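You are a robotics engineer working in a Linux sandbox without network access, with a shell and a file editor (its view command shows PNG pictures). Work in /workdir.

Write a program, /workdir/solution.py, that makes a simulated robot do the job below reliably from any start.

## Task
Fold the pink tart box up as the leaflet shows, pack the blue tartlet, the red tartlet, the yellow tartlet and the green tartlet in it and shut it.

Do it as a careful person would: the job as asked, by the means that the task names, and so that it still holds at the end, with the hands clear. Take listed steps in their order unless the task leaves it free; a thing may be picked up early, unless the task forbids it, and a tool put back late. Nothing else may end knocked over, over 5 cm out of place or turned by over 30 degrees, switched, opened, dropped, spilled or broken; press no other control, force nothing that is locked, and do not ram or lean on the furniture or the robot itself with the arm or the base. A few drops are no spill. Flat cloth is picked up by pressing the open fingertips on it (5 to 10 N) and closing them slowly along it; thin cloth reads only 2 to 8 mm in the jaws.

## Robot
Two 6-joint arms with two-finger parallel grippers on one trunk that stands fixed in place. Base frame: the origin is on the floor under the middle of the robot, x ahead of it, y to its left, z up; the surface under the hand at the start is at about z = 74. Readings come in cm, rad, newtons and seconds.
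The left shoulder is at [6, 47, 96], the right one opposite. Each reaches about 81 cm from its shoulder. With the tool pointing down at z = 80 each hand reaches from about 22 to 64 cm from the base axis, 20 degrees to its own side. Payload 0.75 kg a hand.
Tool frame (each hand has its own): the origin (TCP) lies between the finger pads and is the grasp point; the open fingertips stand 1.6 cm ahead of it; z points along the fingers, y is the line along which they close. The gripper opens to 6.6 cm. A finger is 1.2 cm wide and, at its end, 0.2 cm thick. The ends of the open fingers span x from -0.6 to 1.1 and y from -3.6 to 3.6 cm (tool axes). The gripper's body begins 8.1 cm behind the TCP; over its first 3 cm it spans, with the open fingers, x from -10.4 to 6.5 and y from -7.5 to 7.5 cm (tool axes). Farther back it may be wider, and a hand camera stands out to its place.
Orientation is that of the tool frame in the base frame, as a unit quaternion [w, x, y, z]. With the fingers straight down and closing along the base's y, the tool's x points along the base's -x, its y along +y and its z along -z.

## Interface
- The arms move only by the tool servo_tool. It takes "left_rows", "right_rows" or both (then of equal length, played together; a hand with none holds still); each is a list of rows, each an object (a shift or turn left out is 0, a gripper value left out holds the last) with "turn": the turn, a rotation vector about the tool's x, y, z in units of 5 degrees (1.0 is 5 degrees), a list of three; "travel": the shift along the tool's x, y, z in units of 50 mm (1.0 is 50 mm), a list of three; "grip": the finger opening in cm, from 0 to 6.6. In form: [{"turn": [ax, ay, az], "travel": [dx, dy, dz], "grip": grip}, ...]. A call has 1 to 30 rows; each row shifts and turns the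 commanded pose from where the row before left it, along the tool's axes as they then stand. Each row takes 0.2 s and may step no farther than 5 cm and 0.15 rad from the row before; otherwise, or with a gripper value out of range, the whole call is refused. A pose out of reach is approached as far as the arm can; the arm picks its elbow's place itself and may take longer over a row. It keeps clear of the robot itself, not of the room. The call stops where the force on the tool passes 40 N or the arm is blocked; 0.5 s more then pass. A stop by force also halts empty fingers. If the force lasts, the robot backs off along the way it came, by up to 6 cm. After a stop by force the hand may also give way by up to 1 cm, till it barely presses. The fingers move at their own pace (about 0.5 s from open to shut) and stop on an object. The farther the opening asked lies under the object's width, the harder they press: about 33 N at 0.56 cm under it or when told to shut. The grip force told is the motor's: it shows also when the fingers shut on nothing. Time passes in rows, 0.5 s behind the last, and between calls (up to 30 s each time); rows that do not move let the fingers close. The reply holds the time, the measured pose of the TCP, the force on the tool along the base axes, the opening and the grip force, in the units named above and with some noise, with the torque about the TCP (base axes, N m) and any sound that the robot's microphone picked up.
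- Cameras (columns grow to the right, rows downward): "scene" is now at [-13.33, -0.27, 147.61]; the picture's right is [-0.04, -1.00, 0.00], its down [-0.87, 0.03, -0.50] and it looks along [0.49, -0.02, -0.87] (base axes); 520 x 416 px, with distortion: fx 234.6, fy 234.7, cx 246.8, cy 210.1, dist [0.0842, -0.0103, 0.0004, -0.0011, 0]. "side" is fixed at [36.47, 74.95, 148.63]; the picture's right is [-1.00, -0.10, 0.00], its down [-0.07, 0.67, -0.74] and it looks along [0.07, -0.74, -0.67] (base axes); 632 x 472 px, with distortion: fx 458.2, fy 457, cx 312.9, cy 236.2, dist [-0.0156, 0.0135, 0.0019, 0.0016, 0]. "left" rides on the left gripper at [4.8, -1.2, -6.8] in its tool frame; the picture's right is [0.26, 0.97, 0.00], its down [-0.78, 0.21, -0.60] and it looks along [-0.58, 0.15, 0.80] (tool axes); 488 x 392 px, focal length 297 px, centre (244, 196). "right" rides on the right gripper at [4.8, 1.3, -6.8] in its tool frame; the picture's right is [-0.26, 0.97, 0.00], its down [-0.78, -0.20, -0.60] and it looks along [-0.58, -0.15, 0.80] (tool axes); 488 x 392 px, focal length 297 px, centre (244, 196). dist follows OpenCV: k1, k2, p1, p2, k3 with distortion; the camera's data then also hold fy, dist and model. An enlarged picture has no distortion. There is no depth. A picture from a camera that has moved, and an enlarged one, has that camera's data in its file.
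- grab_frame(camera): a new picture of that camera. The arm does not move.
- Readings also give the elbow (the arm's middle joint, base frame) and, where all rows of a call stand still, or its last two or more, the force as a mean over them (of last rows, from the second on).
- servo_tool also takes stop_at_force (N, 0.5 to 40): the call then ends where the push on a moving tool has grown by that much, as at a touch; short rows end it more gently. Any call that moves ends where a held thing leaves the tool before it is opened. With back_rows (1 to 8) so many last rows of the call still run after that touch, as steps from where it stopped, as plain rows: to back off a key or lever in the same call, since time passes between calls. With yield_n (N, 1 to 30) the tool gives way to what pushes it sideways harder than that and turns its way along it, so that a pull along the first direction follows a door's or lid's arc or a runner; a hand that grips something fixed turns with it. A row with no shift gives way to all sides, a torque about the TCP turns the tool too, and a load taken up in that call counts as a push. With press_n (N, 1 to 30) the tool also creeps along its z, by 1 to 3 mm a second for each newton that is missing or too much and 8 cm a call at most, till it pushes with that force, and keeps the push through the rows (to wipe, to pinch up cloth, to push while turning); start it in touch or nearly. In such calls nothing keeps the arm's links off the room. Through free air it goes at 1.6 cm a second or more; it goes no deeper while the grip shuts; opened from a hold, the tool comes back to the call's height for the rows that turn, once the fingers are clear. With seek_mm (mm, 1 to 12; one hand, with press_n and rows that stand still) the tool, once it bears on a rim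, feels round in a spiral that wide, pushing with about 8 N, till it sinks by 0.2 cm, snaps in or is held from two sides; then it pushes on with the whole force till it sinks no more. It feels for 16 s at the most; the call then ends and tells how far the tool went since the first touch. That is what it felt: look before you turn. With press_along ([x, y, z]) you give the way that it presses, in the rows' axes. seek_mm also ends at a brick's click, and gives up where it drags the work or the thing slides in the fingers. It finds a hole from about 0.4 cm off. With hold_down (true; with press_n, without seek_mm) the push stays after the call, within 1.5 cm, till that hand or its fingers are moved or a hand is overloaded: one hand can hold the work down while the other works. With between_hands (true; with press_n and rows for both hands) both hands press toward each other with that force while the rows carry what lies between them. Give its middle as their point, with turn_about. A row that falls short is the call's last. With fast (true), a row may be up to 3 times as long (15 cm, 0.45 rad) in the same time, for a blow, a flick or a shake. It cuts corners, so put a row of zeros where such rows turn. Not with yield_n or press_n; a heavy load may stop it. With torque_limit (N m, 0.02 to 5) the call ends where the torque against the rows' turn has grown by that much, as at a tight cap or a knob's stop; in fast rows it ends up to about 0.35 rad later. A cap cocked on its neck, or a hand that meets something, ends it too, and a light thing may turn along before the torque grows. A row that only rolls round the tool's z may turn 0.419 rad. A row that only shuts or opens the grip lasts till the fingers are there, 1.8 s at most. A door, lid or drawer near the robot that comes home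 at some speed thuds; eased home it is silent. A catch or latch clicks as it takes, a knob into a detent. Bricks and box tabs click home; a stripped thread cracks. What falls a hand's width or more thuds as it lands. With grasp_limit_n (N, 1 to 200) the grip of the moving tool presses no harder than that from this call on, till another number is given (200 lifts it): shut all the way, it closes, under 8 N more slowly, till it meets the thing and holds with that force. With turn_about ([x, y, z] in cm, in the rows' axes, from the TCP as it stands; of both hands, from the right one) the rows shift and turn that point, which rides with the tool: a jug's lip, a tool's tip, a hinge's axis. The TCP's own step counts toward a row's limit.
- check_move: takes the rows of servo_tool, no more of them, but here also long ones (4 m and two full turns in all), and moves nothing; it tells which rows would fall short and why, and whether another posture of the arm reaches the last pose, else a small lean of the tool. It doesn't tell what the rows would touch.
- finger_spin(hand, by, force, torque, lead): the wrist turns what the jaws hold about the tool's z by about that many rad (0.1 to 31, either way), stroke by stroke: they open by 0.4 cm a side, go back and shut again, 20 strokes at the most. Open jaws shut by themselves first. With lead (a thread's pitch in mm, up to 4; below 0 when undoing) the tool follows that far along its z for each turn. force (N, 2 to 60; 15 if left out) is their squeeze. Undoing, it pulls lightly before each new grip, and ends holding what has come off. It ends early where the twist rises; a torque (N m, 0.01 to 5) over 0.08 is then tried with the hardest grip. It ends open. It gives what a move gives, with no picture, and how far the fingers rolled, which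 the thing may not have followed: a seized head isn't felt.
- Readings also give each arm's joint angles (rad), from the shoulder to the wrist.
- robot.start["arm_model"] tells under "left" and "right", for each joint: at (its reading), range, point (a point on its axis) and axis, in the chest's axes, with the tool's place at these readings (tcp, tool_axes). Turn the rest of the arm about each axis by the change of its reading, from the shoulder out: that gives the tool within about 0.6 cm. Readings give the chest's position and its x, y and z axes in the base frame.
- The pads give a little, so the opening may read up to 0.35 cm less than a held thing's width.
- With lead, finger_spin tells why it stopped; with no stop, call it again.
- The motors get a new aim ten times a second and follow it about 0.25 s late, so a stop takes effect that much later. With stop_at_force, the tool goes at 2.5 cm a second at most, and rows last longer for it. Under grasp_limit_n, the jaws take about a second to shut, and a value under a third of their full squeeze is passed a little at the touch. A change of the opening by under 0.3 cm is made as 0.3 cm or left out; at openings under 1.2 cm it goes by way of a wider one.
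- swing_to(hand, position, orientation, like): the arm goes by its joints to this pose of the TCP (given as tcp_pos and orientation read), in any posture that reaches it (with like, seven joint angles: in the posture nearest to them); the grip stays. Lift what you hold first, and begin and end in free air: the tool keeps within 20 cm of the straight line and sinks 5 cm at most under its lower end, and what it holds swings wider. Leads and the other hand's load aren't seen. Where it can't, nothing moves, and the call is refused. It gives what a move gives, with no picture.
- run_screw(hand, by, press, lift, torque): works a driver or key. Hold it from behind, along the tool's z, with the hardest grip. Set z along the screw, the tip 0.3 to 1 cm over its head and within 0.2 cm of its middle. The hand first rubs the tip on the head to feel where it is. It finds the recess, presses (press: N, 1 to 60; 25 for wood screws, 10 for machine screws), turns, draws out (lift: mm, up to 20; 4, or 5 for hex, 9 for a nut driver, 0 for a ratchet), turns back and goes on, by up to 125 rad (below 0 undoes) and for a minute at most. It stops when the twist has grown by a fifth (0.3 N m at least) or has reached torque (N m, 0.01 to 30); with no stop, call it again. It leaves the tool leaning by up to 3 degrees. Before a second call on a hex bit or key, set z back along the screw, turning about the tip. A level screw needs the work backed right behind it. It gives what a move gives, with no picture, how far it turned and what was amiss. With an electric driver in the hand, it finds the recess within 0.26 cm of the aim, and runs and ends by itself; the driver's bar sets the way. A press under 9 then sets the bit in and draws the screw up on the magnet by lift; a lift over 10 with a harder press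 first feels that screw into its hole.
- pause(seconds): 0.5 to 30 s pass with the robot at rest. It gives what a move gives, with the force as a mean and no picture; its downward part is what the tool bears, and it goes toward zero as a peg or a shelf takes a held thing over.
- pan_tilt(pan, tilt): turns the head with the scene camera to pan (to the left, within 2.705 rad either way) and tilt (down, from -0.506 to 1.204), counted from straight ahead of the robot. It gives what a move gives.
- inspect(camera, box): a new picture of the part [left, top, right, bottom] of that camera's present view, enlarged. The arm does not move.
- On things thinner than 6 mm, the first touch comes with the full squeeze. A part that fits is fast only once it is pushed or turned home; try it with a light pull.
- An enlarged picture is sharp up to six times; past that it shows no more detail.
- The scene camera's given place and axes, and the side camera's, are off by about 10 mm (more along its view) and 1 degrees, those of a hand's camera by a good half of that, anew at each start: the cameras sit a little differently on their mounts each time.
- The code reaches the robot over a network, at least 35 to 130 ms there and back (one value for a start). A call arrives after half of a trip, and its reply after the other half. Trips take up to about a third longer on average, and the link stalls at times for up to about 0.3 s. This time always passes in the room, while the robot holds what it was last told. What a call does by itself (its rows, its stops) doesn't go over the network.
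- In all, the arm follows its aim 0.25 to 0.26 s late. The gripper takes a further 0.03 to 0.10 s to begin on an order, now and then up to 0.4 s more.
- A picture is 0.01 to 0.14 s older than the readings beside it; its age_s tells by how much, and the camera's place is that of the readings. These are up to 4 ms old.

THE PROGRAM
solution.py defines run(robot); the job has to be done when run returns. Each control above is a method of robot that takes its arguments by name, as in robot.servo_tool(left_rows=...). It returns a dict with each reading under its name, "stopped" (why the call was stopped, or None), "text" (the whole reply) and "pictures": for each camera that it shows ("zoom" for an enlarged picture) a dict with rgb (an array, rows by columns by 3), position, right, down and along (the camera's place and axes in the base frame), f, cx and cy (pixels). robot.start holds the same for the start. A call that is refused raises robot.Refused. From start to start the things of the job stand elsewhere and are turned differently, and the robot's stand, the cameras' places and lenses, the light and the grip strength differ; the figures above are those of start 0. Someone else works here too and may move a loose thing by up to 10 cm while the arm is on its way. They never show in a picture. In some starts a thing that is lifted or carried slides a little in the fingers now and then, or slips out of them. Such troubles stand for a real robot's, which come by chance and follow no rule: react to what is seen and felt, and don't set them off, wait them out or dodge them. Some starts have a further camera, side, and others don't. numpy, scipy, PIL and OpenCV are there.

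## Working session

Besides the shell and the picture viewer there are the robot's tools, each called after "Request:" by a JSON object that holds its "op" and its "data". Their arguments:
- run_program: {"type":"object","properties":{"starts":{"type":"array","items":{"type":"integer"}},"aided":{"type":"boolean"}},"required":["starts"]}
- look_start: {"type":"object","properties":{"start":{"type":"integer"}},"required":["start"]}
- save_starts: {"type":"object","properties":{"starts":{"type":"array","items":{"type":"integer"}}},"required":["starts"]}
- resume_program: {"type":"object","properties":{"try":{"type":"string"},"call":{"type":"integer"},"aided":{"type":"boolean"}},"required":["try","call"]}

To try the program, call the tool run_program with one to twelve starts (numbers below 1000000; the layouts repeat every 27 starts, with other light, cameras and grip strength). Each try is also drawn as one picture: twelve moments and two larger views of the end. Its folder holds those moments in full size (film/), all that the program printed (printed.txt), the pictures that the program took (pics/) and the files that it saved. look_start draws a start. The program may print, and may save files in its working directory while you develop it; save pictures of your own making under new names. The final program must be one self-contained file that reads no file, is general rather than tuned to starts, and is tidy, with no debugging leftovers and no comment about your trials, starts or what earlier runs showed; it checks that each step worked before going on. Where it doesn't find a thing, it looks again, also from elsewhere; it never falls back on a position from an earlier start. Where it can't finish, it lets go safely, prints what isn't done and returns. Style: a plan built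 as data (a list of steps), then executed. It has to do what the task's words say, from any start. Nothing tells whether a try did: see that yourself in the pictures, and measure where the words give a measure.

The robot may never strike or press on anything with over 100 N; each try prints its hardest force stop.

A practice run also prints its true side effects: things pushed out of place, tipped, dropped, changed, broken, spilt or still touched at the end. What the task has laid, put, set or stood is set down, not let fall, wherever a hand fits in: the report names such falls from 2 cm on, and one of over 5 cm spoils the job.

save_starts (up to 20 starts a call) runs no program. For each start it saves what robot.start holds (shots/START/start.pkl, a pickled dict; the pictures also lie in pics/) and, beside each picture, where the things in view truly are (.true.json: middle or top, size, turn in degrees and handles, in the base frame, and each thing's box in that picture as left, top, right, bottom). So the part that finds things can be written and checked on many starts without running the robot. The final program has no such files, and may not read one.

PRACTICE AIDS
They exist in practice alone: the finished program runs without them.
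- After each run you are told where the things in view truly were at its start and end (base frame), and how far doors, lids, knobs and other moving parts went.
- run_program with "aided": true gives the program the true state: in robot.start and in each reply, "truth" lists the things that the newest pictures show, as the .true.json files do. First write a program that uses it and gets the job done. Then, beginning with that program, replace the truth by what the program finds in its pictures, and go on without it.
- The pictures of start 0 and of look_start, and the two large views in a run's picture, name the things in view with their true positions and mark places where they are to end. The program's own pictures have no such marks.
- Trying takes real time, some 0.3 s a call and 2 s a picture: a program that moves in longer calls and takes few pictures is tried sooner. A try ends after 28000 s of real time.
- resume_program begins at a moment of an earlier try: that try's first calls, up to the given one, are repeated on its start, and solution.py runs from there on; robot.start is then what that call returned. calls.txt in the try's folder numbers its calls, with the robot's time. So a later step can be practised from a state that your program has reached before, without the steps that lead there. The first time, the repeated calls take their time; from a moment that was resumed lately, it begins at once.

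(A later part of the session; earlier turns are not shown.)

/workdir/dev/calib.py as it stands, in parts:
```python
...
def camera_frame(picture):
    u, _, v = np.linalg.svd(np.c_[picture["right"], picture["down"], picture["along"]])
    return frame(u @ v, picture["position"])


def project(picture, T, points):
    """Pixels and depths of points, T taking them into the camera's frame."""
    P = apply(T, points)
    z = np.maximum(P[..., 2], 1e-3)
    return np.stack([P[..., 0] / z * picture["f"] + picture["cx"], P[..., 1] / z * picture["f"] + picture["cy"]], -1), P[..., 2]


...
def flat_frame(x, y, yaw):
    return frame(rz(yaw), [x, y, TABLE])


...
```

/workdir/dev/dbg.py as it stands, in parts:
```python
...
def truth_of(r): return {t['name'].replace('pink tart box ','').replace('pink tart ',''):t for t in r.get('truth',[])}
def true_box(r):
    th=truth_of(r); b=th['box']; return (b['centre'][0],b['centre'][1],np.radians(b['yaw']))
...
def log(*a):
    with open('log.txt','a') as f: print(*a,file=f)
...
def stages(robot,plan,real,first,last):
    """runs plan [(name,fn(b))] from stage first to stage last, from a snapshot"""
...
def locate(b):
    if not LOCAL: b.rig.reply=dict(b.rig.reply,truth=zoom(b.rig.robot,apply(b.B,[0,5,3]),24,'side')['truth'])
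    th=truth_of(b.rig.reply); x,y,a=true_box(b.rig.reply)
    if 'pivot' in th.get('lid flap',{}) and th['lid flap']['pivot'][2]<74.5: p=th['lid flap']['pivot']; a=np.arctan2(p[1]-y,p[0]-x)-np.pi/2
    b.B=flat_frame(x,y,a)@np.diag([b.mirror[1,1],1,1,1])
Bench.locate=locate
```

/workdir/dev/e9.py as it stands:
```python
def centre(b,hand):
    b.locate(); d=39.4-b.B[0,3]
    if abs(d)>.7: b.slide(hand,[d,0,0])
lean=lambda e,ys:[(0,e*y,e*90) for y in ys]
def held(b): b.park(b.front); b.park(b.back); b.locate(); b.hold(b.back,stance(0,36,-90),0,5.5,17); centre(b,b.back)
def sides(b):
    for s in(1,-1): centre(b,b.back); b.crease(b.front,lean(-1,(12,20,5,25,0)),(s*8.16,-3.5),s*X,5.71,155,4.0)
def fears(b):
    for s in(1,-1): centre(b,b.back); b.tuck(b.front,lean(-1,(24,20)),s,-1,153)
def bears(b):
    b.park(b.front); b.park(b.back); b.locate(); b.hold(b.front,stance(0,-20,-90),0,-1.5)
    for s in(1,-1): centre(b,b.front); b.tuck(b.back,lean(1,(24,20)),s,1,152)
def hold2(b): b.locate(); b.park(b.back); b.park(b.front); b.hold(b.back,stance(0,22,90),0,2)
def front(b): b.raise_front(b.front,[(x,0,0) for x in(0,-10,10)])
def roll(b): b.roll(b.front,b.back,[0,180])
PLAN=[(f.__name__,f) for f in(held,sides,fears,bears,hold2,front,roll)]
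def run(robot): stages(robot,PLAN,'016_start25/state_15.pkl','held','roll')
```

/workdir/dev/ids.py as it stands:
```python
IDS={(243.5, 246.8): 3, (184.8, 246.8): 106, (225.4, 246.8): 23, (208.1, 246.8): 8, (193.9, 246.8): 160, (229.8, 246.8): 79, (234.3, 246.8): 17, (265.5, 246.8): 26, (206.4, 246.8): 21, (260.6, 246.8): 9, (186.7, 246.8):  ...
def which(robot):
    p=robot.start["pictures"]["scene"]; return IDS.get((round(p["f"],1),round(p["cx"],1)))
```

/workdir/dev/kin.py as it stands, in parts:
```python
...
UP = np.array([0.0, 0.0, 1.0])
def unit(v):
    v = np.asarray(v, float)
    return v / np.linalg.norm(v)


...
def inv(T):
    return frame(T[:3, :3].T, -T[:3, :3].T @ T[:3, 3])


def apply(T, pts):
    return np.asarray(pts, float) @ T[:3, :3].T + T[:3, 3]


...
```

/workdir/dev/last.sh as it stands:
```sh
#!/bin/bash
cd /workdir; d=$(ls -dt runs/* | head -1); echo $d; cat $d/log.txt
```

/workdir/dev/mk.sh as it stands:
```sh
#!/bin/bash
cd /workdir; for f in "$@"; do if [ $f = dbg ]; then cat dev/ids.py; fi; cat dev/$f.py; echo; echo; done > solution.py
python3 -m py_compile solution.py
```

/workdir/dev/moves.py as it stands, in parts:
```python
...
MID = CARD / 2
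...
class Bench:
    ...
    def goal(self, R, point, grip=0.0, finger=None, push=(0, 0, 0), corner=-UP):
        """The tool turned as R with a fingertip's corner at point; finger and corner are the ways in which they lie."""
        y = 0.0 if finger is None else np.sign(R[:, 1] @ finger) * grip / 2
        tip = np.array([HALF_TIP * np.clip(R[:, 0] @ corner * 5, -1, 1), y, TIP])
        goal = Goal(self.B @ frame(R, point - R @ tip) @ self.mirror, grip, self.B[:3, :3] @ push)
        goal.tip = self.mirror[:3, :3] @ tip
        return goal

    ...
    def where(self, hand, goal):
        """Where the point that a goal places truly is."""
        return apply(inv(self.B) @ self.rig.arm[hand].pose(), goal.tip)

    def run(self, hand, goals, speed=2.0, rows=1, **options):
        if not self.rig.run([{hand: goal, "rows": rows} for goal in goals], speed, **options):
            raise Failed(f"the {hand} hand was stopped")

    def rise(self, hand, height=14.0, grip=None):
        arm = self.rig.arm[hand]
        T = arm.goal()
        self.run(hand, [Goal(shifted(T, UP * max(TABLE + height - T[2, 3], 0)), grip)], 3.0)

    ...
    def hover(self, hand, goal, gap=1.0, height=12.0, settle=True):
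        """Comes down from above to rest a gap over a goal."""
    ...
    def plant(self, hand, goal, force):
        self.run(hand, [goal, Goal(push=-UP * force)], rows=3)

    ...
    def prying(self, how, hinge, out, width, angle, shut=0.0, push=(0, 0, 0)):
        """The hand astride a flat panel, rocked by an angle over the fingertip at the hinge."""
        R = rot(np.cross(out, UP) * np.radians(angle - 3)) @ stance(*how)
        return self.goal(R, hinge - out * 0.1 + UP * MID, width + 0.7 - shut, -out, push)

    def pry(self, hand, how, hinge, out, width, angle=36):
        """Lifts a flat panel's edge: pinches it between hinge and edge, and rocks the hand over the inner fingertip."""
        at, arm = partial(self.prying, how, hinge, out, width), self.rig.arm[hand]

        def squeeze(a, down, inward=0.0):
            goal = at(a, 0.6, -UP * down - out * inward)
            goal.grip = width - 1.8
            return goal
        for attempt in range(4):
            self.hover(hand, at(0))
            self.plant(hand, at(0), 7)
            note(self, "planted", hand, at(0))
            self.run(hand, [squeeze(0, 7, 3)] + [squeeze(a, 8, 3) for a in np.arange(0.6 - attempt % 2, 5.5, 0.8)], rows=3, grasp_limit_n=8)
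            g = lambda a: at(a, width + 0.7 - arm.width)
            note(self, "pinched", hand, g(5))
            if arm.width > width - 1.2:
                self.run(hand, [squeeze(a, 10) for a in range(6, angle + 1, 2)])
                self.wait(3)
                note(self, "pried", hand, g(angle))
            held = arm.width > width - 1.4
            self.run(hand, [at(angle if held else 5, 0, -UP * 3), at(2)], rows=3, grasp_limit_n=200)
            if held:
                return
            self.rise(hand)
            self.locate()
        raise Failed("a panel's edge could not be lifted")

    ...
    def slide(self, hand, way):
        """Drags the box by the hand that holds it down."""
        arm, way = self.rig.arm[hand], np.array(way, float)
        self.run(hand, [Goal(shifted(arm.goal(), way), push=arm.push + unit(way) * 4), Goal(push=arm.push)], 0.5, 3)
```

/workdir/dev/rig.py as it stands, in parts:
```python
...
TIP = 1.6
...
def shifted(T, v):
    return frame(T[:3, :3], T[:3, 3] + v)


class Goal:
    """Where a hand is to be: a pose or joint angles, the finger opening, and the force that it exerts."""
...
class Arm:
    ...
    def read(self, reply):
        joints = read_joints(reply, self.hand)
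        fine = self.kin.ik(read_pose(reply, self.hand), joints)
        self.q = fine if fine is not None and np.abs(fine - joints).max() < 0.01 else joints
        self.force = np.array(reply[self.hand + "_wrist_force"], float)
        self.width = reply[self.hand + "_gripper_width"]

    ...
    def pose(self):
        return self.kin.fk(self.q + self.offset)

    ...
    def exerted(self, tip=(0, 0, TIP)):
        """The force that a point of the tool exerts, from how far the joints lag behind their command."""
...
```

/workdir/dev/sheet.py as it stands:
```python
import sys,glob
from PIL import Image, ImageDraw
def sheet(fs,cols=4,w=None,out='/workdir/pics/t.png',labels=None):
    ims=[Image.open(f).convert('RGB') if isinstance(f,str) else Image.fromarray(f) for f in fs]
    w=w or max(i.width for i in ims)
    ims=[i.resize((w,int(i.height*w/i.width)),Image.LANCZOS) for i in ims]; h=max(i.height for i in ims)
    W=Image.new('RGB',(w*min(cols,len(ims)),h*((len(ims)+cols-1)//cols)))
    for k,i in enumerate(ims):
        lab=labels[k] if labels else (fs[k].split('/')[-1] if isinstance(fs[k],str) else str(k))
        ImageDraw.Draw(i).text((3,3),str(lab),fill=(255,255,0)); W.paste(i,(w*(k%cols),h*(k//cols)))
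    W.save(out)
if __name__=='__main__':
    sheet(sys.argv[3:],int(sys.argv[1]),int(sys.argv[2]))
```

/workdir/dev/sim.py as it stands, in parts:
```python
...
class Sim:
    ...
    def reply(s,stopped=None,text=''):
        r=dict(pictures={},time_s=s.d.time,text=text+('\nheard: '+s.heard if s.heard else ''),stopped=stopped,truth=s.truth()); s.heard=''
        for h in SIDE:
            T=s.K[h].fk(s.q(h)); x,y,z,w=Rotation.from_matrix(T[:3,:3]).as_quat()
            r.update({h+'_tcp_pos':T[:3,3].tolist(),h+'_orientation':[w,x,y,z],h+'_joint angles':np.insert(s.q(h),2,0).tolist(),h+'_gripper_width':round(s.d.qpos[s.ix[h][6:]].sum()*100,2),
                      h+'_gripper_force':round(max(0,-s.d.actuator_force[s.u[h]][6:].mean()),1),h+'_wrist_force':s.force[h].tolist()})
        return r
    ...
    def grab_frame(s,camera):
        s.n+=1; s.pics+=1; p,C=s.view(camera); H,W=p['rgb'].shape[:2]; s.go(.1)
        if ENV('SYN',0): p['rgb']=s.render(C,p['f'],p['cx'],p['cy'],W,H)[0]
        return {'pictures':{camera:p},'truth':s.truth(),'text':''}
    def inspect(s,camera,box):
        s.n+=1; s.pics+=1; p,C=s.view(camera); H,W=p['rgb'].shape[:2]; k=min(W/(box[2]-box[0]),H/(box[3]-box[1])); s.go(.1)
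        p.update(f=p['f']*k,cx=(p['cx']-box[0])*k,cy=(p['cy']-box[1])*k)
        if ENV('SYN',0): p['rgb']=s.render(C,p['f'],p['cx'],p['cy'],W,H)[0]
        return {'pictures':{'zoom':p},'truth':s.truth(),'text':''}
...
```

```bash
cd /workdir; python3 - <<'E'
s=open('dev/moves.py').read()
a=s.index('        self.run(hand, [Goal(shifted(arm.goal(), way), push')
s=s[:a]+'''        self.run(hand, [Goal(push=-UP * 7), Goal(shifted(arm.goal(), way), push=unit(way) * 3 - UP * 7), Goal(push=-UP * 7), Goal(push=arm.push)], 0.5, 3)
'''
open('dev/moves.py','w').write(s)
s=open('dev/e9.py').read()
s=s.replace("0,5.5,17)","0,5.5,14)")
open('dev/e9.py','w').write(s)
E
dev/mk.sh kin blank rig calib moves dbg e9
```

```text
(no output)
```

Request:
{"op": "resume_program", "data": {"try": "016_start25", "call": 15, "aided": true}}

```text
start 25: the program ran to its end; ended at 135 s after 61 calls; force stops 0; side effects: tartbox is still touched; picture: runs/034_start25/film.png
truly, at the start (base frame, cm): pink tart box middle [37.1, -6.0, 74.1], turned 5.0 degrees; blue tartlet middle [40.7, 36.2, 75.4], turned -72.0 degrees; pink tart box inside top [37.1, -5.8, 74.3], turned 5.0 degrees; red tartlet middle [49.4, 30.6, 75.4], turned 43.0 degrees; yellow tartlet middle [31.8, -40.3, 75.4], turned 9.0 degrees; green tartlet middle [42.1, -41.3, 75.4], turned -137.0 degrees; pink tart box back wall middle [36.1, 5.0, 74.1], turned to -0.0 degrees (shut 90.0, open 0.0); pink tart box lid middle [35.2, 15.5, 74.1], turned to 0.0 degrees (shut 90.0, open 0.0); pink tart box left back ear middle [25.2, 3.8, 74.1], turned to 0.0 degrees (shut 90.0, open 0.0); pink tart box right back ear middle [47.1, 5.7, 74.1], turned to 0.0 degrees (shut 90.0, open 0.0); pink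 tart box left lid wing middle [25.3, 15.0, 74.1], turned to 0.0 degrees (shut 90.0, open 0.0); pink tart box right lid wing middle [45.1, 16.7, 74.1], turned to 0.0 degrees (shut 90.0, open 0.0); pink tart box left side middle [26.1, -6.9, 74.1], turned to -0.0 degrees (shut 90.0, open 0.0); pink tart box left front ear middle [27.1, -17.6, 74.1], turned to -0.0 degrees (shut 90.0, open 0.0); pink tart box front wall middle [38.0, -17.0, 74.1], turned to -0.0 degrees (shut 90.0, open 0.0); pink tart box wall top middle [38.3, -20.1, 74.1], turned to -0.0 degrees (shut 90.0, open 0.0)
truly, at the end (base frame, cm): pink tart box middle [38.5, -6.4, 74.1], turned -1.0 degrees; blue tartlet middle [40.7, 36.2, 75.4], turned -72.0 degrees; pink tart box inside top [38.5, -6.2, 74.3], turned -1.0 degrees; red tartlet middle [49.4, 30.6, 75.4], turned 43.0 degrees; yellow tartlet middle [31.8, -40.3, 75.4], turned 9.0 degrees; green tartlet middle [42.1, -41.3, 75.4], turned -137.0 degrees; pink tart box back wall middle [38.6, 4.6, 74.2], turned to 0.2 degrees (shut 90.0, open 0.0); pink tart box left back ear middle [27.6, 4.5, 74.2], turned to 0.2 degrees (shut 90.0, open 0.0); pink tart box left side middle [27.4, -6.3, 74.2], turned to 0.2 degrees (shut 90.0, open 0.0); pink tart box right back ear middle [49.6, 4.3, 74.3], turned to 0.2 degrees (shut 90.0, open 0.0); pink tart box right side middle [49.5, -6.5, 74.3], turned to 3.5 degrees (shut 90.0, open 0.0); pink tart box lid middle [38.7, 15.1, 74.2], turned to -0.3 degrees (shut 90.0, open 0.0); pink tart box right front ear middle [49.3, -17.3, 74.3], turned to 0.0 degrees (shut 90.0, open 0.0); pink tart box front wall middle [38.4, -17.4, 74.2], turned to 0.7 degrees (shut 90.0, open 0.0); pink tart box left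 lid wing middle [28.8, 15.6, 74.2], turned to -0.0 degrees (shut 90.0, open 0.0); pink tart box right lid wing middle [48.6, 15.4, 74.2], turned to 0.0 degrees (shut 90.0, open 0.0)
truly, parts that move: pink tart box back wall turns from 90 (shut) to 0 (open) degrees: -0 at the start, -0 to 0.3 on the way, 0.2 at the end; pink tart box lid turns from 90 (shut) to 0 (open) degrees: 0 at the start, -0.3 to 0 on the way, -0.3 at the end; pink tart box left back ear turns from 90 (shut) to 0 (open) degrees: 0 at the start, 0 to 0.2 on the way, 0.2 at the end; pink tart box right back ear turns from 90 (shut) to 0 (open) degrees: 0 at the start, 0 to 0.2 on the way, 0.2 at the end; pink tart box left lid wing turns from 90 (shut) to 0 (open) degrees: 0 at the start, 0 to 0 on the way, -0 at the end; pink tart box right lid wing turns from 90 (shut) to 0 (open) degrees: 0 at the start, 0 to 0 on the way, 0 at the end; pink tart box left side turns from 90 (shut) to 0 (open) degrees: -0 at the start, -0 to 0.2 on the way, 0.2 at the end; pink tart box left front ear turns from 90 (shut) to 0 (open) degrees: -0 at the start, -0 to 0.2 on the way, 0.2 at the end
```

```bash
cd /workdir; dev/last.sh | grep -v -e choose -e planted -e again -e behind -e insist | cut -c1-160
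```

```text
runs/034_start25
#29 == held  | box=39.9,-5.8,5 
snapshot 29
#38 pinched at 7.9,-4.3,-0.07 e -0.2,-0.8,-0.3 g5.76/6 | rs=4 box=39.2,-6.1,3 
#40 pried at 8.1,-4.5,0.06 e 0.1,-1.0,-0.2 g3.84/0 | rs=2 box=39.0,-6.2,2 
#50 pinched at 7.7,-3.2,-0.07 e -0.4,0.3,-0.3 g3.97/0 | rs=1 
#60 pinched at 7.8,-3.1,-0.08 e -0.3,0.4,-0.4 g3.97/0 | rs=1 
#70 pinched at 8.5,-4.1,-0.03 e 0.4,-0.6,-0.3 g5.41/5 | fw=1 rs=7 box=38.5,-6.4,0 
#72 pried at 8.3,-4.0,0.13 e 0.3,-0.5,-0.1 g4.03/0 | rs=4 box=38.5,-6.4,-1 
FAILED sides a panel's edge could not be lifted
#76 sides  |  
```

```bash
cd /workdir; grep -e choose -e planted runs/034_start25/log.txt | cut -c1-120; cat > dev/e10.py <<'E'
def probe(b,tag,hand,goal,pic=False):
    rig=b.rig; arm=rig.arm[hand]; th=truth_of(rig.reply); x,y,a=true_box(rig.reply)
    p=th.get('lid flap',{}).get('pivot') or th['lid']['pivot']; a=np.arctan2(p[1]-y,p[0]-x)-np.pi/2; Bn=inv(flat_frame(x,y,a))
    tip=goal.tip.copy(); tips=[apply(Bn@arm.pose(),[tip[0],s*arm.width/2,TIP]) for s in(1,-1)]
    other=rig.arm[b.back]
    log(tag,'tips',tips[0],tips[1],'g%.2f/%.0f'%(arm.width,rig.reply[hand+'_gripper_force']),'F',arm.exerted(),'holder',apply(Bn@other.pose(),[0,0,TIP]),'box %.1f %.1f %.1f'%(x,y,np.degrees(a)),'rs',th['right side']['now'])
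    if pic:
        r=rig.robot.inspect(camera='side',box=BOXP); 
def test(b):
    global BOXP
    b.locate(); hand=b.front; how=(0,-12,-90); hinge=np.array([8.16,-3.5,MID]); out=X; width=5.71
    p=b.rig.robot.start['pictures']['side']; u,v=project(p,inv(camera_frame(p)),apply(b.B,[11.5,-3.5,1]))[0]; BOXP=[int(u-50),int(v-38),int(u+50),int(v+38)]
    at=partial(b.prying,how,hinge,out,width)
    def squeeze(a,down,inward=0.0):
        goal=at(a,0.6,-UP*down-out*inward); goal.grip=width-1.8; return goal
    b.hover(hand,at(0)); probe(b,'hover',hand,at(0))
    b.plant(hand,at(0),7); probe(b,'planted',hand,at(0),1)
    for a in(0,1,2,3,4,6,8,12):
        b.run(hand,[squeeze(a,8,3 if a<5 else 0)],rows=3,grasp_limit_n=8); probe(b,'a%d'%a,hand,at(0),a in(0,2,4,8,12))
    b.rig.robot.grab_frame(camera=hand)
def run(robot): stages(robot,[('test',test)],'034_start25/state_29.pkl','test','test')
E
dev/mk.sh kin blank rig calib moves dbg e10
```

```text
#31 choose (0, -12, -90) [ 1.   0.8 12.3  1.6  2.   1.9 24.3]  |  
#37 planted at 8.3,-3.5,-0.09 e 0.2,0.0,-0.4 g6.59/0 |  
#49 planted at 8.0,-3.4,0.21 e -0.1,0.1,-0.1 g6.21/0 | rs=0 
#59 planted at 7.9,-3.5,0.20 e -0.1,0.0,-0.1 g6.30/0 | rs=0 
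#69 planted at 8.2,-3.4,-0.09 e 0.1,0.1,-0.4 g6.40/2 |  
```

Request:
{"op": "resume_program", "data": {"try": "034_start25", "call": 29, "aided": true}}

```text
start 25: the program ran to its end; ended at 69 s after 23 calls; force stops 0; side effects: tartbox is still touched; tartbox right side is still touched; picture: runs/035_start25/film.png
truly, at the start (base frame, cm): pink tart box middle [37.1, -6.0, 74.1], turned 5.0 degrees; blue tartlet middle [40.7, 36.2, 75.4], turned -72.0 degrees; pink tart box inside top [37.1, -5.8, 74.3], turned 5.0 degrees; red tartlet middle [49.4, 30.6, 75.4], turned 43.0 degrees; yellow tartlet middle [31.8, -40.3, 75.4], turned 9.0 degrees; green tartlet middle [42.1, -41.3, 75.4], turned -137.0 degrees; pink tart box back wall middle [36.1, 5.0, 74.1], turned to -0.0 degrees (shut 90.0, open 0.0); pink tart box lid middle [35.2, 15.5, 74.1], turned to 0.0 degrees (shut 90.0, open 0.0); pink tart box left back ear middle [25.2, 3.8, 74.1], turned to 0.0 degrees (shut 90.0, open 0.0); pink tart box right back ear middle [47.1, 5.7, 74.1], turned to 0.0 degrees (shut 90.0, open 0.0); pink tart box left lid wing middle [25.3, 15.0, 74.1], turned to 0.0 degrees (shut 90.0, open 0.0); pink tart box right lid wing middle [45.1, 16.7, 74.1], turned to 0.0 degrees (shut 90.0, open 0.0); pink tart box left side middle [26.1, -6.9, 74.1], turned to -0.0 degrees (shut 90.0, open 0.0); pink tart box left front ear middle [27.1, -17.6, 74.1], turned to -0.0 degrees (shut 90.0, open 0.0); pink tart box front wall middle [38.0, -17.0, 74.1], turned to -0.0 degrees (shut 90.0, open 0.0); pink tart box wall top middle [38.3, -20.1, 74.1], turned to -0.0 degrees (shut 90.0, open 0.0)
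truly, at the end (base frame, cm): pink tart box middle [38.8, -6.3, 74.1], turned 1.0 degrees; blue tartlet middle [40.7, 36.2, 75.4], turned -72.0 degrees; pink tart box inside top [38.8, -6.1, 74.3], turned 1.0 degrees; red tartlet middle [49.4, 30.6, 75.4], turned 43.0 degrees; yellow tartlet middle [31.8, -40.3, 75.4], turned 9.0 degrees; green tartlet middle [42.1, -41.3, 75.4], turned -137.0 degrees; pink tart box right side middle [49.8, -6.1, 74.1], turned to 0.1 degrees (shut 90.0, open 0.0); pink tart box back wall middle [38.6, 4.8, 74.2], turned to 0.2 degrees (shut 90.0, open 0.0); pink tart box right front ear middle [50.0, -16.9, 74.2], turned to 0.3 degrees (shut 90.0, open 0.0); pink tart box left back ear middle [27.6, 4.3, 74.2], turned to 0.2 degrees (shut 90.0, open 0.0); pink tart box left side middle [27.8, -6.4, 74.2], turned to 0.3 degrees (shut 90.0, open 0.0); pink tart box right back ear middle [49.6, 4.7, 74.2], turned to 0.2 degrees (shut 90.0, open 0.0); pink tart box front wall middle [39.0, -17.3, 74.2], turned to 0.7 degrees (shut 90.0, open 0.0); pink tart box lid middle [38.5, 15.3, 74.2], turned to -0.2 degrees (shut 90.0, open 0.0); pink tart box wall top middle [39.0, -20.5, 74.2], turned to -0.1 degrees (shut 90.0, open 0.0); pink tart box left lid wing middle [28.6, 15.5, 74.2], turned to 0.0 degrees (shut 90.0, open 0.0)
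truly, parts that move: pink tart box back wall turns from 90 (shut) to 0 (open) degrees: -0 at the start, -0 to 0.2 on the way, 0.2 at the end; pink tart box lid turns from 90 (shut) to 0 (open) degrees: 0 at the start, -0.2 to 0 on the way, -0.2 at the end; pink tart box left back ear turns from 90 (shut) to 0 (open) degrees: 0 at the start, 0 to 0.2 on the way, 0.2 at the end; pink tart box right back ear turns from 90 (shut) to 0 (open) degrees: 0 at the start, 0 to 0.2 on the way, 0.2 at the end; pink tart box left lid wing turns from 90 (shut) to 0 (open) degrees: 0 at the start, 0 to 0 on the way, 0 at the end; pink tart box right lid wing turns from 90 (shut) to 0 (open) degrees: 0 at the start, 0 to 0 on the way, 0 at the end; pink tart box left side turns from 90 (shut) to 0 (open) degrees: -0 at the start, -0 to 0.3 on the way, 0.3 at the end; pink tart box left front ear turns from 90 (shut) to 0 (open) degrees: -0 at the start, -0 to 0.2 on the way, 0.2 at the end
```

```bash
cd /workdir; dev/last.sh | cut -c1-190; d=$(ls -dt runs/* | head -1); python3 dev/sheet.py 3 500 $(ls $d/pics/*_zoom.png | tail -7 | head -6)
```

```text
runs/035_start25
hover tips [15.06 -3.26  1.45] [ 8.48 -3.21  1.68] g6.59/0 F [0.07 0.22 1.4 ] holder [0.07 5.29 0.7 ] box 39.9 -5.8 5.4 rs 0.2
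planted tips [14.57 -3.41 -0.37] [ 8.01 -3.4  -0.04] g6.56/0 F [-0.96 -0.78 -7.99] holder [0.08 5.29 0.7 ] box 39.9 -5.8 5.4 rs 0.2
a0 tips [14.52 -2.86 -0.37] [ 8.9  -3.13 -0.06] g5.63/4 F [-2.9  -0.05 -1.15] holder [0.14 5.29 0.7 ] box 39.2 -6.1 2.5 rs 0.4
a1 tips [14.55 -2.65 -0.37] [ 9.26 -2.96 -0.1 ] g5.31/5 F [-0.58  2.19 -7.89] holder [0.15 5.33 0.69] box 39.0 -6.2 1.6 rs 0.3
a2 tips [14.53 -2.61 -0.22] [ 9.36 -2.96 -0.08] g5.18/6 F [-1.99  0.77 -1.41] holder [0.16 5.3  0.68] box 38.9 -6.2 1.2 rs 0.3
a3 tips [14.63 -2.55 -0.16] [ 9.46 -2.93 -0.08] g5.18/6 F [-1.32  1.53 -4.76] holder [0.2  5.29 0.68] box 38.8 -6.2 0.8 rs 0.6
a4 tips [14.6  -2.59 -0.06] [ 9.43 -2.96 -0.07] g5.18/5 F [-2.48  0.59 -3.46] holder [0.18 5.27 0.68] box 38.8 -6.2 0.8 rs 1.6
a6 tips [13.82 -2.4   0.04] [ 9.71 -2.73 -0.09] g4.13/0 F [ 0.34  0.47 -4.66] holder [0.19 5.38 0.67] box 38.8 -6.3 0.8 rs 0.1
a8 tips [13.63 -2.39  0.17] [ 9.78 -2.69 -0.08] g3.87/1 F [-0.05  0.11 -4.65] holder [0.19 5.38 0.67] box 38.8 -6.3 0.8 rs 0.1
a12 tips [13.56 -2.36  0.46] [ 9.8  -2.66 -0.06] g3.81/0 F [ 0.1   0.14 -3.98] holder [0.19 5.37 0.67] box 38.8 -6.3 0.8 rs 0.1
#52 == test  | fw=1 box=38.8,-6.3,1 
snapshot 52
```

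View /workdir/pics/t.png

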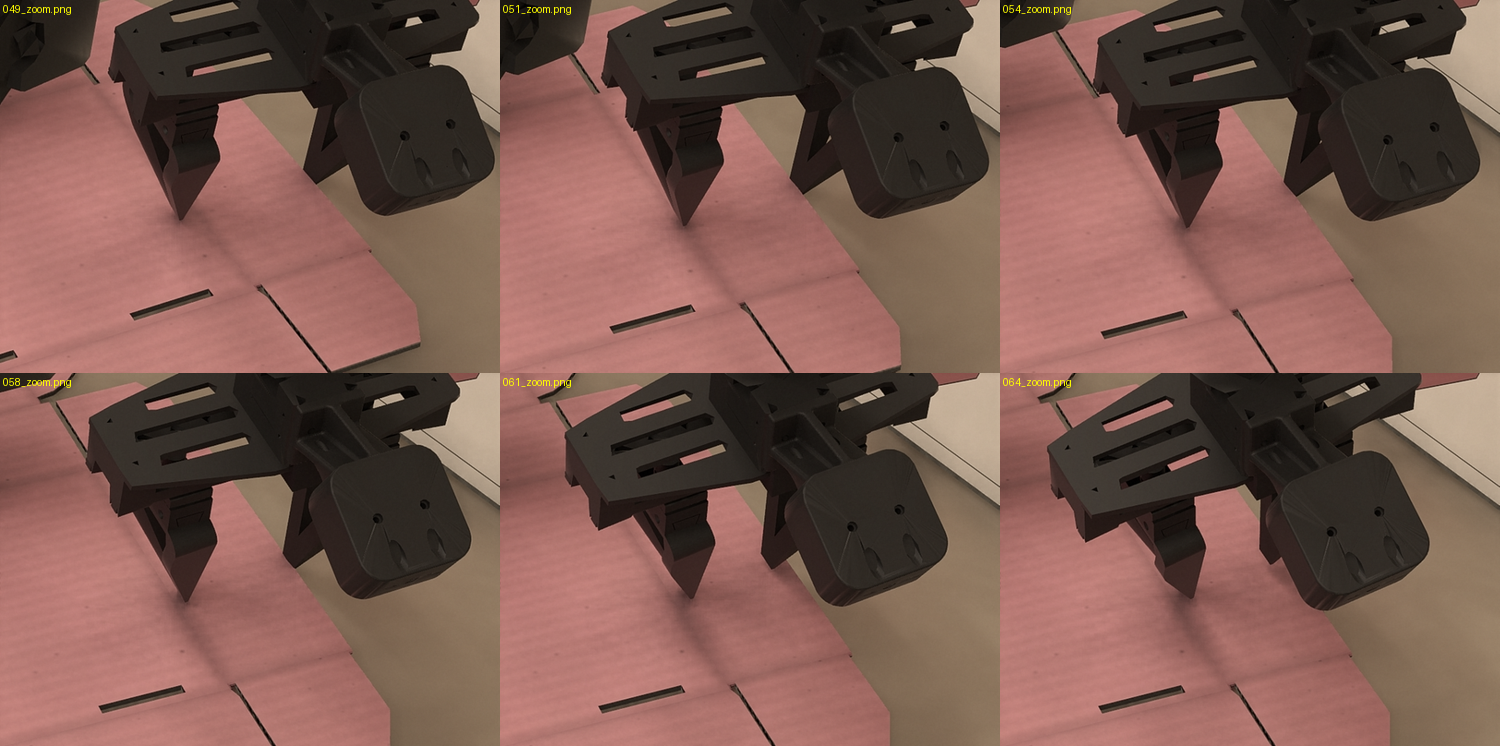

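```bash
cd /workdir; python3 - <<'E'
import os,pickle,runpy,numpy as np
g=runpy.run_path('solution.py'); G=g['restore'].__globals__
class R: start={}; Refused=Exception
G.update(g)
rig,m=G['restore'](R,'016_start25/state_15.pkl'); B=m['B']
print(B[:3,3],np.degrees(np.arctan2(B[1,0],B[0,0])),G['true_box'](rig.reply))
for a in rig.arm.values(): print(np.degrees(a.offset),a.mount[:3,3],np.degrees(G['rotvec'](a.mount[:3,:3])))
E
cat dev/fit0.py | head -50; ls runs/016_start25/pics runs/014_start25/pics | head -60 | tr '\n' ' '
```

```text
[37.96 -6.02 74.  ] 5.139790045431198 (37.1, -6.0, np.float64(0.08726646259971647))
[ 1.1   0.28 -0.21 -2.68 -2.95  1.57] [-0.1   0.32  0.5 ] [ 0.18 -0.21 -0.2 ]
[ 1.03  1.02 -0.89 -3.52 -1.84 -1.74] [0.33 0.54 1.15] [ 0.18 -0.17 -0.2 ]
from scipy.ndimage import map_coordinates
from scipy.optimize import least_squares
def cam_frame(p): 
    R=np.c_[p['right'],p['down'],p['along']]; u,_,v=np.linalg.svd(R); return frame(u@v,p['position'])
def project(p,T,P):
    Q=apply(T,P); return np.stack([Q[...,0]/Q[...,2]*p['f']+p['cx'],Q[...,1]/Q[...,2]*p['f']+p['cy']],-1),Q[...,2]
def pinkness(rgb):
    f=cv2.GaussianBlur(rgb.astype('f4'),(0,0),0.8); return (f[...,0]+f[...,2])/2-f[...,1], f.max(-1)
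def samples(poly,step=0.4):
    P=[];N=[]
    for a,b in zip(poly,np.roll(poly,-1,0)):
        L=np.linalg.norm(b-a)
        if L<0.8: continue
        n=int(L/step); t=(np.arange(n)+.5)/n
        P+=list(a+t[:,None]*(b-a)); d=(b-a)/L; N+=[[d[1],-d[0]]]*n
    return np.array(P),np.array(N)
def delta(x): return frame(rot(x[3:]),x[:3])
def fit_flat(p,T,radii=(40,25,12,6,4,3),extra=False):
    """T: box->camera"""
    P,N=samples(OUTLINE)
    for s in (1,-1):
        a,b=samples(np.array([(s*4.45-1.8,-7.65),(s*4.45-1.8,-7.2),(s*4.45+1.8,-7.2),(s*4.45+1.8,-7.65)]))
    P=np.c_[P,np.full(len(P),CARD)];N=np.c_[N,np.zeros(len(P))]
    m,br=pinkness(p['rgb']); H,W=m.shape; T0=T.copy(); x=np.zeros(6)
    dark=cv2.dilate((cv2.erode((br<55).astype('u1'),np.ones((5,5)))),np.ones((11,11)))
    for rad in radii:
        T=delta(x)@T0
        uv,z=project(p,T,P); n=project(p,T,P+0.01*np.cross([0,0,1],N))[0]-uv; n=np.c_[n[:,1],-n[:,0]]; n/=np.linalg.norm(n,axis=1)[:,None]
        n*=np.sign(((project(p,T,P+.01*N)[0]-uv)*n).sum(1))[:,None]
        t=np.arange(-rad-2,rad+2.1,0.5); S=uv[:,None]+t[None,:,None]*n[:,None]
        v=map_coordinates(m,[S[...,1],S[...,0]],order=1,cval=np.nan); d=map_coordinates(dark,[S[...,1],S[...,0]],order=0,cval=1)
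        g=v[:,:-8]-v[:,8:]; g[(d[:,:-8]>0)|(d[:,8:]>0)|np.isnan(g)]=0
        g=g*np.exp(-.5*(t[4:-4]/rad/1.2)**2)
        k=g.argmax(1); ok=(g.max(1)>12)&(z>3)&(k>0)&(k<g.shape[1]-1)
        w=np.maximum(g-0.6*g.max(1)[:,None],0)*(np.abs(np.arange(g.shape[1])-k[:,None])<6); off=(w*t[4:-4]).sum(1)/(w.sum(1)+1e-9)
        Q=(uv+off[:,None]*n)[ok]
        if ok.sum()<20: return None
        f=lambda x:np.r_[((project(p,delta(x)@T0,P[ok])[0]-Q)*n[ok]).sum(1),x[:3]/2*rad/6,x[3:]/.1*rad/6]
        r=least_squares(f,x,loss='cauchy',f_scale=max(.7,rad/5),x_scale=[1,1,1,.03,.03,.03]); x=r.x
    res=f(x)[:-6]; cov=np.linalg.inv(r.jac.T@r.jac)
    out=(delta(x)@T0,ok.sum(),np.median(np.abs(res)),np.sqrt(np.diag(cov)))
    return out+(P[ok],Q,n[ok]) if extra else out
def draw(p,T):
    im=p['rgb'].copy(); P=samples(OUTLINE,.3)[0]; uv,z=project(p,T,np.c_[P,np.full(len(P),CARD)])
    for a in uv[z>1]:
        if np.abs(a).max()<2000: cv2.circle(im,tuple(np.round(a*4).astype(int)),3,(0,255,0),-1,cv2.LINE_AA,2)
    return im
runs/014_start25/pics: 000_left.json 000_left.png 000_right.json 000_right.png 000_scene.json 000_scene.png 000_side.json 000_side.png 002_left.json 002_left.png 003_right.json 003_right.png 006_left.json 006_left.png 007_right.json 007_right.png 010_left.json 010_left.png 011_right.json 011_right.png 014_left.json 014_left.png 015_right.json 015_right.png 018_left.json 018_left.png 019_right.json 019_right.png 029_zoom.json 029_zoom.png 038_zoom.json 038_zoom.png 047_zoom.json 047_zoom.png 054_zoom.json 054_zoom.png  runs/016_start25/pics: 000_left.json 000_left.png 000_right.json 000_right.png 000_scene.json 000_scene.png 000_side.json 000_side.png 002_left.json 002_left.png 003_right.json 003_right.png 006_left.json 006_left.png 007_right.json 007_right.png 010_left.json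 010_left.png 011_right.json 011_right.png 014_left.json 
```

```bash
cd /workdir
sed -i 's/    b.B=flat_frame(x,y,a)@np.diag/    b.B=flat_frame(x+(0 if LOCAL else .86),y,a)@np.diag/' dev/dbg.py
cat > dev/e10.py <<'E'
def trial(b,s,off,down,limit,inward):
    b.locate(); hand=b.front; how=(0,-12,-90); hinge=np.array([s*(8.16+off-.25),-3.5,MID]); out=s*X; width=5.86; arm=b.rig.arm[hand]
    at=partial(b.prying,how,hinge,out,width); box0=b.B.copy()
    def squeeze(a,inward=0.0):
        goal=at(a,0.5,-UP*down-out*inward); goal.grip=width-1.8; return goal
    b.hover(hand,at(0),height=2.5); b.plant(hand,at(0),down); p0=b.where(hand,at(0))
    b.run(hand,[squeeze(a,inward) for a in np.arange(0,4.5,.8)],rows=2,grasp_limit_n=limit); w1=arm.width
    b.run(hand,[squeeze(a) for a in range(6,15,2)]); w2=arm.width; ang=truth_of(b.rig.reply)[('right' if s>0 else 'left')+' side']['now']; p1=b.where(hand,at(14,width+.7-w2))
    b.run(hand,[at(14,0,-UP*3),at(2)],rows=2,grasp_limit_n=200); b.rise(hand,3.5); b.locate()
    log('s%d off %.1f down %d lim %d in %d: %s ang %.1f w %.2f %.2f'%(s,off,down,limit,inward,'OK  ' if ang>6 else 'FAIL',ang,w1,w2),p0,p1,'drift',(apply(b.B,hinge)-apply(box0,hinge))[:2])
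def test(b):
    for s in(1,-1):
        b.rise(b.front)
        for down,limit,inward in((13,6,0),(13,10,0),(8,6,0),(13,6,2)):
            for off in(-.25,0.05,.35): trial(b,s,off,down,limit,inward)
def run(robot): stages(robot,[('test',test)],'034_start25/state_29.pkl','test','test')
E
dev/mk.sh kin blank rig calib moves dbg e10
```

```text
(no output)
```

Request:
{"op": "resume_program", "data": {"try": "034_start25", "call": 29, "aided": true}}

```text
start 25: the program ran to its end; ended at 212 s after 142 calls; force stops 0; side effects: tartbox is still touched; picture: runs/036_start25/film.png
truly, at the start (base frame, cm): pink tart box middle [37.1, -6.0, 74.1], turned 5.0 degrees; blue tartlet middle [40.7, 36.2, 75.4], turned -72.0 degrees; pink tart box inside top [37.1, -5.8, 74.3], turned 5.0 degrees; red tartlet middle [49.4, 30.6, 75.4], turned 43.0 degrees; yellow tartlet middle [31.8, -40.3, 75.4], turned 9.0 degrees; green tartlet middle [42.1, -41.3, 75.4], turned -137.0 degrees; pink tart box back wall middle [36.1, 5.0, 74.1], turned to -0.0 degrees (shut 90.0, open 0.0); pink tart box lid middle [35.2, 15.5, 74.1], turned to 0.0 degrees (shut 90.0, open 0.0); pink tart box left back ear middle [25.2, 3.8, 74.1], turned to 0.0 degrees (shut 90.0, open 0.0); pink tart box right back ear middle [47.1, 5.7, 74.1], turned to 0.0 degrees (shut 90.0, open 0.0); pink tart box left lid wing middle [25.3, 15.0, 74.1], turned to 0.0 degrees (shut 90.0, open 0.0); pink tart box right lid wing middle [45.1, 16.7, 74.1], turned to 0.0 degrees (shut 90.0, open 0.0); pink tart box left side middle [26.1, -6.9, 74.1], turned to -0.0 degrees (shut 90.0, open 0.0); pink tart box left front ear middle [27.1, -17.6, 74.1], turned to -0.0 degrees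 (shut 90.0, open 0.0); pink tart box front wall middle [38.0, -17.0, 74.1], turned to -0.0 degrees (shut 90.0, open 0.0); pink tart box wall top middle [38.3, -20.1, 74.1], turned to -0.0 degrees (shut 90.0, open 0.0)
truly, at the end (base frame, cm): pink tart box middle [36.9, -6.7, 74.1], turned -10.0 degrees; blue tartlet middle [40.7, 36.2, 75.4], turned -72.0 degrees; pink tart box inside top [36.9, -6.6, 74.3], turned -10.0 degrees; red tartlet middle [49.4, 30.6, 75.4], turned 43.0 degrees; yellow tartlet middle [31.8, -40.3, 75.4], turned 9.0 degrees; green tartlet middle [42.1, -41.3, 75.4], turned -137.0 degrees; pink tart box left side middle [26.0, -4.8, 74.2], turned to 0.2 degrees (shut 90.0, open 0.0); pink tart box back wall middle [38.8, 4.1, 74.2], turned to 0.2 degrees (shut 90.0, open 0.0); pink tart box left front ear middle [24.1, -15.4, 74.2], turned to 0.3 degrees (shut 90.0, open 0.0); pink tart box left back ear middle [28.0, 5.8, 74.2], turned to 0.2 degrees (shut 90.0, open 0.0); pink tart box right back ear middle [49.6, 1.9, 74.2], turned to 0.2 degrees (shut 90.0, open 0.0); pink tart box front wall middle [34.9, -17.6, 74.2], turned to 0.3 degrees (shut 90.0, open 0.0); pink tart box right side middle [47.7, -8.7, 74.2], turned to 0.1 degrees (shut 90.0, open 0.0); pink tart box wall top middle [34.3, -20.7, 74.2], turned to -0.1 degrees (shut 90.0, open 0.0); pink tart box lid middle [40.7, 14.4, 74.2], turned to -0.2 degrees (shut 90.0, open 0.0); pink tart box inner wall middle [33.8, -23.8, 74.2], turned to -0.1 degrees (shut 90.0, open 0.0)
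truly, parts that move: pink tart box back wall turns from 90 (shut) to 0 (open) degrees: -0 at the start, -0 to 0.2 on the way, 0.2 at the end; pink tart box lid turns from 90 (shut) to 0 (open) degrees: 0 at the start, -0.3 to 0 on the way, -0.2 at the end; pink tart box left back ear turns from 90 (shut) to 0 (open) degrees: 0 at the start, 0 to 0.2 on the way, 0.2 at the end; pink tart box right back ear turns from 90 (shut) to 0 (open) degrees: 0 at the start, 0 to 0.2 on the way, 0.2 at the end; pink tart box left lid wing turns from 90 (shut) to 0 (open) degrees: 0 at the start, 0 to 0 on the way, -0 at the end; pink tart box right lid wing turns from 90 (shut) to 0 (open) degrees: 0 at the start, 0 to 0 on the way, 0 at the end; pink tart box left side turns from 90 (shut) to 0 (open) degrees: -0 at the start, -0 to 0.2 on the way, 0.2 at the end; pink tart box left front ear turns from 90 (shut) to 0 (open) degrees: -0 at the start, -0 to 0.3 on the way, 0.3 at the end
```

```bash
cd /workdir; dev/last.sh | cut -c1-170
```

```text
runs/036_start25
s1 off -0.2 down 13 lim 6 in 0: OK   ang 12.9 w 5.86 5.82 [ 7.43 -3.6  -0.04] [ 7.36 -4.12 -0.07] drift [-0.45 -0.34]
s1 off 0.1 down 13 lim 6 in 0: OK   ang 12.4 w 5.63 5.60 [ 7.69 -3.55 -0.07] [ 7.71 -4.08 -0.07] drift [-0.41 -0.48]
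s1 off 0.3 down 13 lim 6 in 0: OK   ang 12.3 w 5.31 5.31 [ 7.82 -3.57  0.01] [ 8.17 -3.87 -0.03] drift [-0.26 -0.25]
s1 off -0.2 down 13 lim 10 in 0: OK   ang 12.8 w 5.76 5.50 [ 7.38 -3.8   0.01] [ 7.8  -4.2  -0.02] drift [-0.52 -0.37]
s1 off 0.1 down 13 lim 10 in 0: OK   ang 12.4 w 5.50 5.44 [ 7.68 -3.66 -0.02] [ 8.01 -4.07 -0.02] drift [-0.36 -0.24]
s1 off 0.3 down 13 lim 10 in 0: OK   ang 12.8 w 5.18 5.18 [ 8.06 -3.62 -0.01] [ 8.42 -3.82  0.01] drift [-0.17 -0.14]
s1 off -0.2 down 8 lim 6 in 0: OK   ang 13.0 w 5.34 5.31 [ 7.41 -3.69  0.02] [ 8.06 -4.12  0.01] drift [-0.37 -0.23]
s1 off 0.1 down 8 lim 6 in 0: OK   ang 13.0 w 5.54 5.25 [ 7.79 -3.67 -0.02] [ 8.25 -4.11  0.03] drift [-0.27 -0.13]
s1 off 0.3 down 8 lim 6 in 0: OK   ang 12.5 w 5.28 5.12 [ 8.13 -3.58 -0.01] [ 8.47 -3.9   0.03] drift [-0.17 -0.24]
s1 off -0.2 down 13 lim 6 in 2: FAIL ang 0.1 w 6.14 5.02 [ 7.26 -3.62 -0.  ] [ 7.39 -4.17 -0.05] drift [-0.45 -0.25]
s1 off 0.1 down 13 lim 6 in 2: OK   ang 12.6 w 5.66 5.63 [ 7.65 -3.78  0.03] [ 7.81 -4.14 -0.  ] drift [-0.38 -0.13]
s1 off 0.3 down 13 lim 6 in 2: OK   ang 12.9 w 5.50 5.47 [ 8.1  -3.91 -0.03] [ 8.1  -4.18 -0.02] drift [-0.18 -0.13]
   #170 servo_tool ["right hand out of reach, approached as far as the arm can: row 6 (row 6: the arm would meet the robot's body; short by 0.5 cm and 0.017 rad)"]
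FAILED test the right hand was stopped
#171 test  | box=36.9,-6.7,-10 
```

```bash
cd /workdir; python3 - <<'E'
s=open('dev/moves.py').read()
s=s.replace("hinge - out * 0.1 + UP * MID, width + 0.7 - shut, -out, push)","hinge - out * 0.25 + UP * MID, width + 0.85 - shut, -out, push)")
s=s.replace('''        def squeeze(a, down, inward=0.0):
            goal = at(a, 0.6, -UP * down - out * inward)''','''        def squeeze(a):
            goal = at(a, 0.35, -UP * 11)''')
s=s.replace("self.plant(hand, at(0), 7)","self.plant(hand, at(0), 11)")
s=s.replace("[squeeze(0, 7, 3)] + [squeeze(a, 8, 3) for a in np.arange(0.6 - attempt % 2, 5.5, 0.8)], rows=3, grasp_limit_n=8)","[squeeze(a) for a in np.arange(0, 4.5, 0.8)], rows=2, grasp_limit_n=6)")
s=s.replace("[squeeze(a, 10) for a in","[squeeze(a) for a in").replace("width + 0.7 - arm.width","width + 0.85 - arm.width")
open('dev/moves.py','w').write(s)
s=open('dev/e9.py').read()
s=s.replace("d=39.4-","d=39.8-").replace("'016_start25/state_15.pkl','held','roll'","'034_start25/state_29.pkl','sides','roll'")
open('dev/e9.py','w').write(s)
E
dev/mk.sh kin blank rig calib moves dbg e9
```

```text
(no output)
```

Request:
{"op": "resume_program", "data": {"try": "034_start25", "call": 29, "aided": true}}

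```text
start 25: the program ran to its end; ended at 429 s after 178 calls; force stops 0; side effects: tartbox front is still touched; tartbox inner is still touched; picture: runs/037_start25/film.png
truly, at the start (base frame, cm): pink tart box middle [37.1, -6.0, 74.1], turned 5.0 degrees; blue tartlet middle [40.7, 36.2, 75.4], turned -72.0 degrees; pink tart box inside top [37.1, -5.8, 74.3], turned 5.0 degrees; red tartlet middle [49.4, 30.6, 75.4], turned 43.0 degrees; yellow tartlet middle [31.8, -40.3, 75.4], turned 9.0 degrees; green tartlet middle [42.1, -41.3, 75.4], turned -137.0 degrees; pink tart box back wall middle [36.1, 5.0, 74.1], turned to -0.0 degrees (shut 90.0, open 0.0); pink tart box lid middle [35.2, 15.5, 74.1], turned to 0.0 degrees (shut 90.0, open 0.0); pink tart box left back ear middle [25.2, 3.8, 74.1], turned to 0.0 degrees (shut 90.0, open 0.0); pink tart box right back ear middle [47.1, 5.7, 74.1], turned to 0.0 degrees (shut 90.0, open 0.0); pink tart box left lid wing middle [25.3, 15.0, 74.1], turned to 0.0 degrees (shut 90.0, open 0.0); pink tart box right lid wing middle [45.1, 16.7, 74.1], turned to 0.0 degrees (shut 90.0, open 0.0); pink tart box left side middle [26.1, -6.9, 74.1], turned to -0.0 degrees (shut 90.0, open 0.0); pink tart box left front ear middle [27.1, -17.6, 74.1], turned to -0.0 degrees (shut 90.0, open 0.0); pink tart box front wall middle [38.0, -17.0, 74.1], turned to -0.0 degrees (shut 90.0, open 0.0); pink tart box wall top middle [38.3, -20.1, 74.1], turned to -0.0 degrees (shut 90.0, open 0.0)
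truly, at the end (base frame, cm): pink tart box middle [38.8, -5.9, 74.1], turned 4.0 degrees; blue tartlet middle [40.7, 36.2, 75.4], turned -72.0 degrees; pink tart box inside top [38.8, -5.7, 74.3], turned 4.0 degrees; red tartlet middle [49.4, 30.6, 75.4], turned 43.0 degrees; yellow tartlet middle [31.8, -40.3, 75.4], turned 9.0 degrees; green tartlet middle [42.1, -41.3, 75.4], turned -137.0 degrees; pink tart box inner wall middle [39.3, -13.4, 77.4], turned to 119.7 degrees (shut 90.0, open 0.0); pink tart box front wall middle [39.3, -14.0, 77.0], turned to 90.4 degrees (shut 90.0, open 0.0); pink tart box wall top middle [39.3, -13.7, 80.0], turned to 59.8 degrees (shut 90.0, open 0.0); pink tart box right front ear middle [44.5, -13.3, 77.0], turned to 90.0 degrees (shut 90.0, open 0.0); pink tart box left front ear middle [34.1, -14.0, 77.0], turned to 90.0 degrees (shut 90.0, open 0.0); pink tart box right side middle [46.9, -5.3, 77.0], turned to 90.2 degrees (shut 90.0, open 0.0); pink tart box left side middle [30.7, -6.4, 77.0], turned to 90.3 degrees (shut 90.0, open 0.0); pink tart box right back ear middle [43.5, 2.3, 77.0], turned to 90.1 degrees (shut 90.0, open 0.0); pink tart box left back ear middle [33.1, 1.6, 77.0], turned to 89.4 degrees (shut 90.0, open 0.0); pink tart box back wall middle [38.1, 5.1, 74.2], turned to -0.0 degrees (shut 90.0, open 0.0)
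truly, parts that move: pink tart box back wall turns from 90 (shut) to 0 (open) degrees: -0 at the start, -0 to 0.3 on the way, -0 at the end; pink tart box lid turns from 90 (shut) to 0 (open) degrees: 0 at the start, -0.3 to 0 on the way, -0 at the end; pink tart box left back ear turns from 90 (shut) to 0 (open) degrees: 0 at the start, -44.3 to 151.1 on the way, 89.4 at the end; pink tart box right back ear turns from 90 (shut) to 0 (open) degrees: 0 at the start, -30.7 to 152.2 on the way, 90.1 at the end; pink tart box left lid wing turns from 90 (shut) to 0 (open) degrees: 0 at the start, 0 to 0.1 on the way, 0 at the end; pink tart box right lid wing turns from 90 (shut) to 0 (open) degrees: 0 at the start, 0 to 0.1 on the way, 0.1 at the end; pink tart box left side turns from 90 (shut) to 0 (open) degrees: -0 at the start, -0 to 150.8 on the way, 90.3 at the end; pink tart box left front ear turns from 90 (shut) to 0 (open) degrees: -0 at the start, -44.4 to 156.4 on the way, 90 at the end
```

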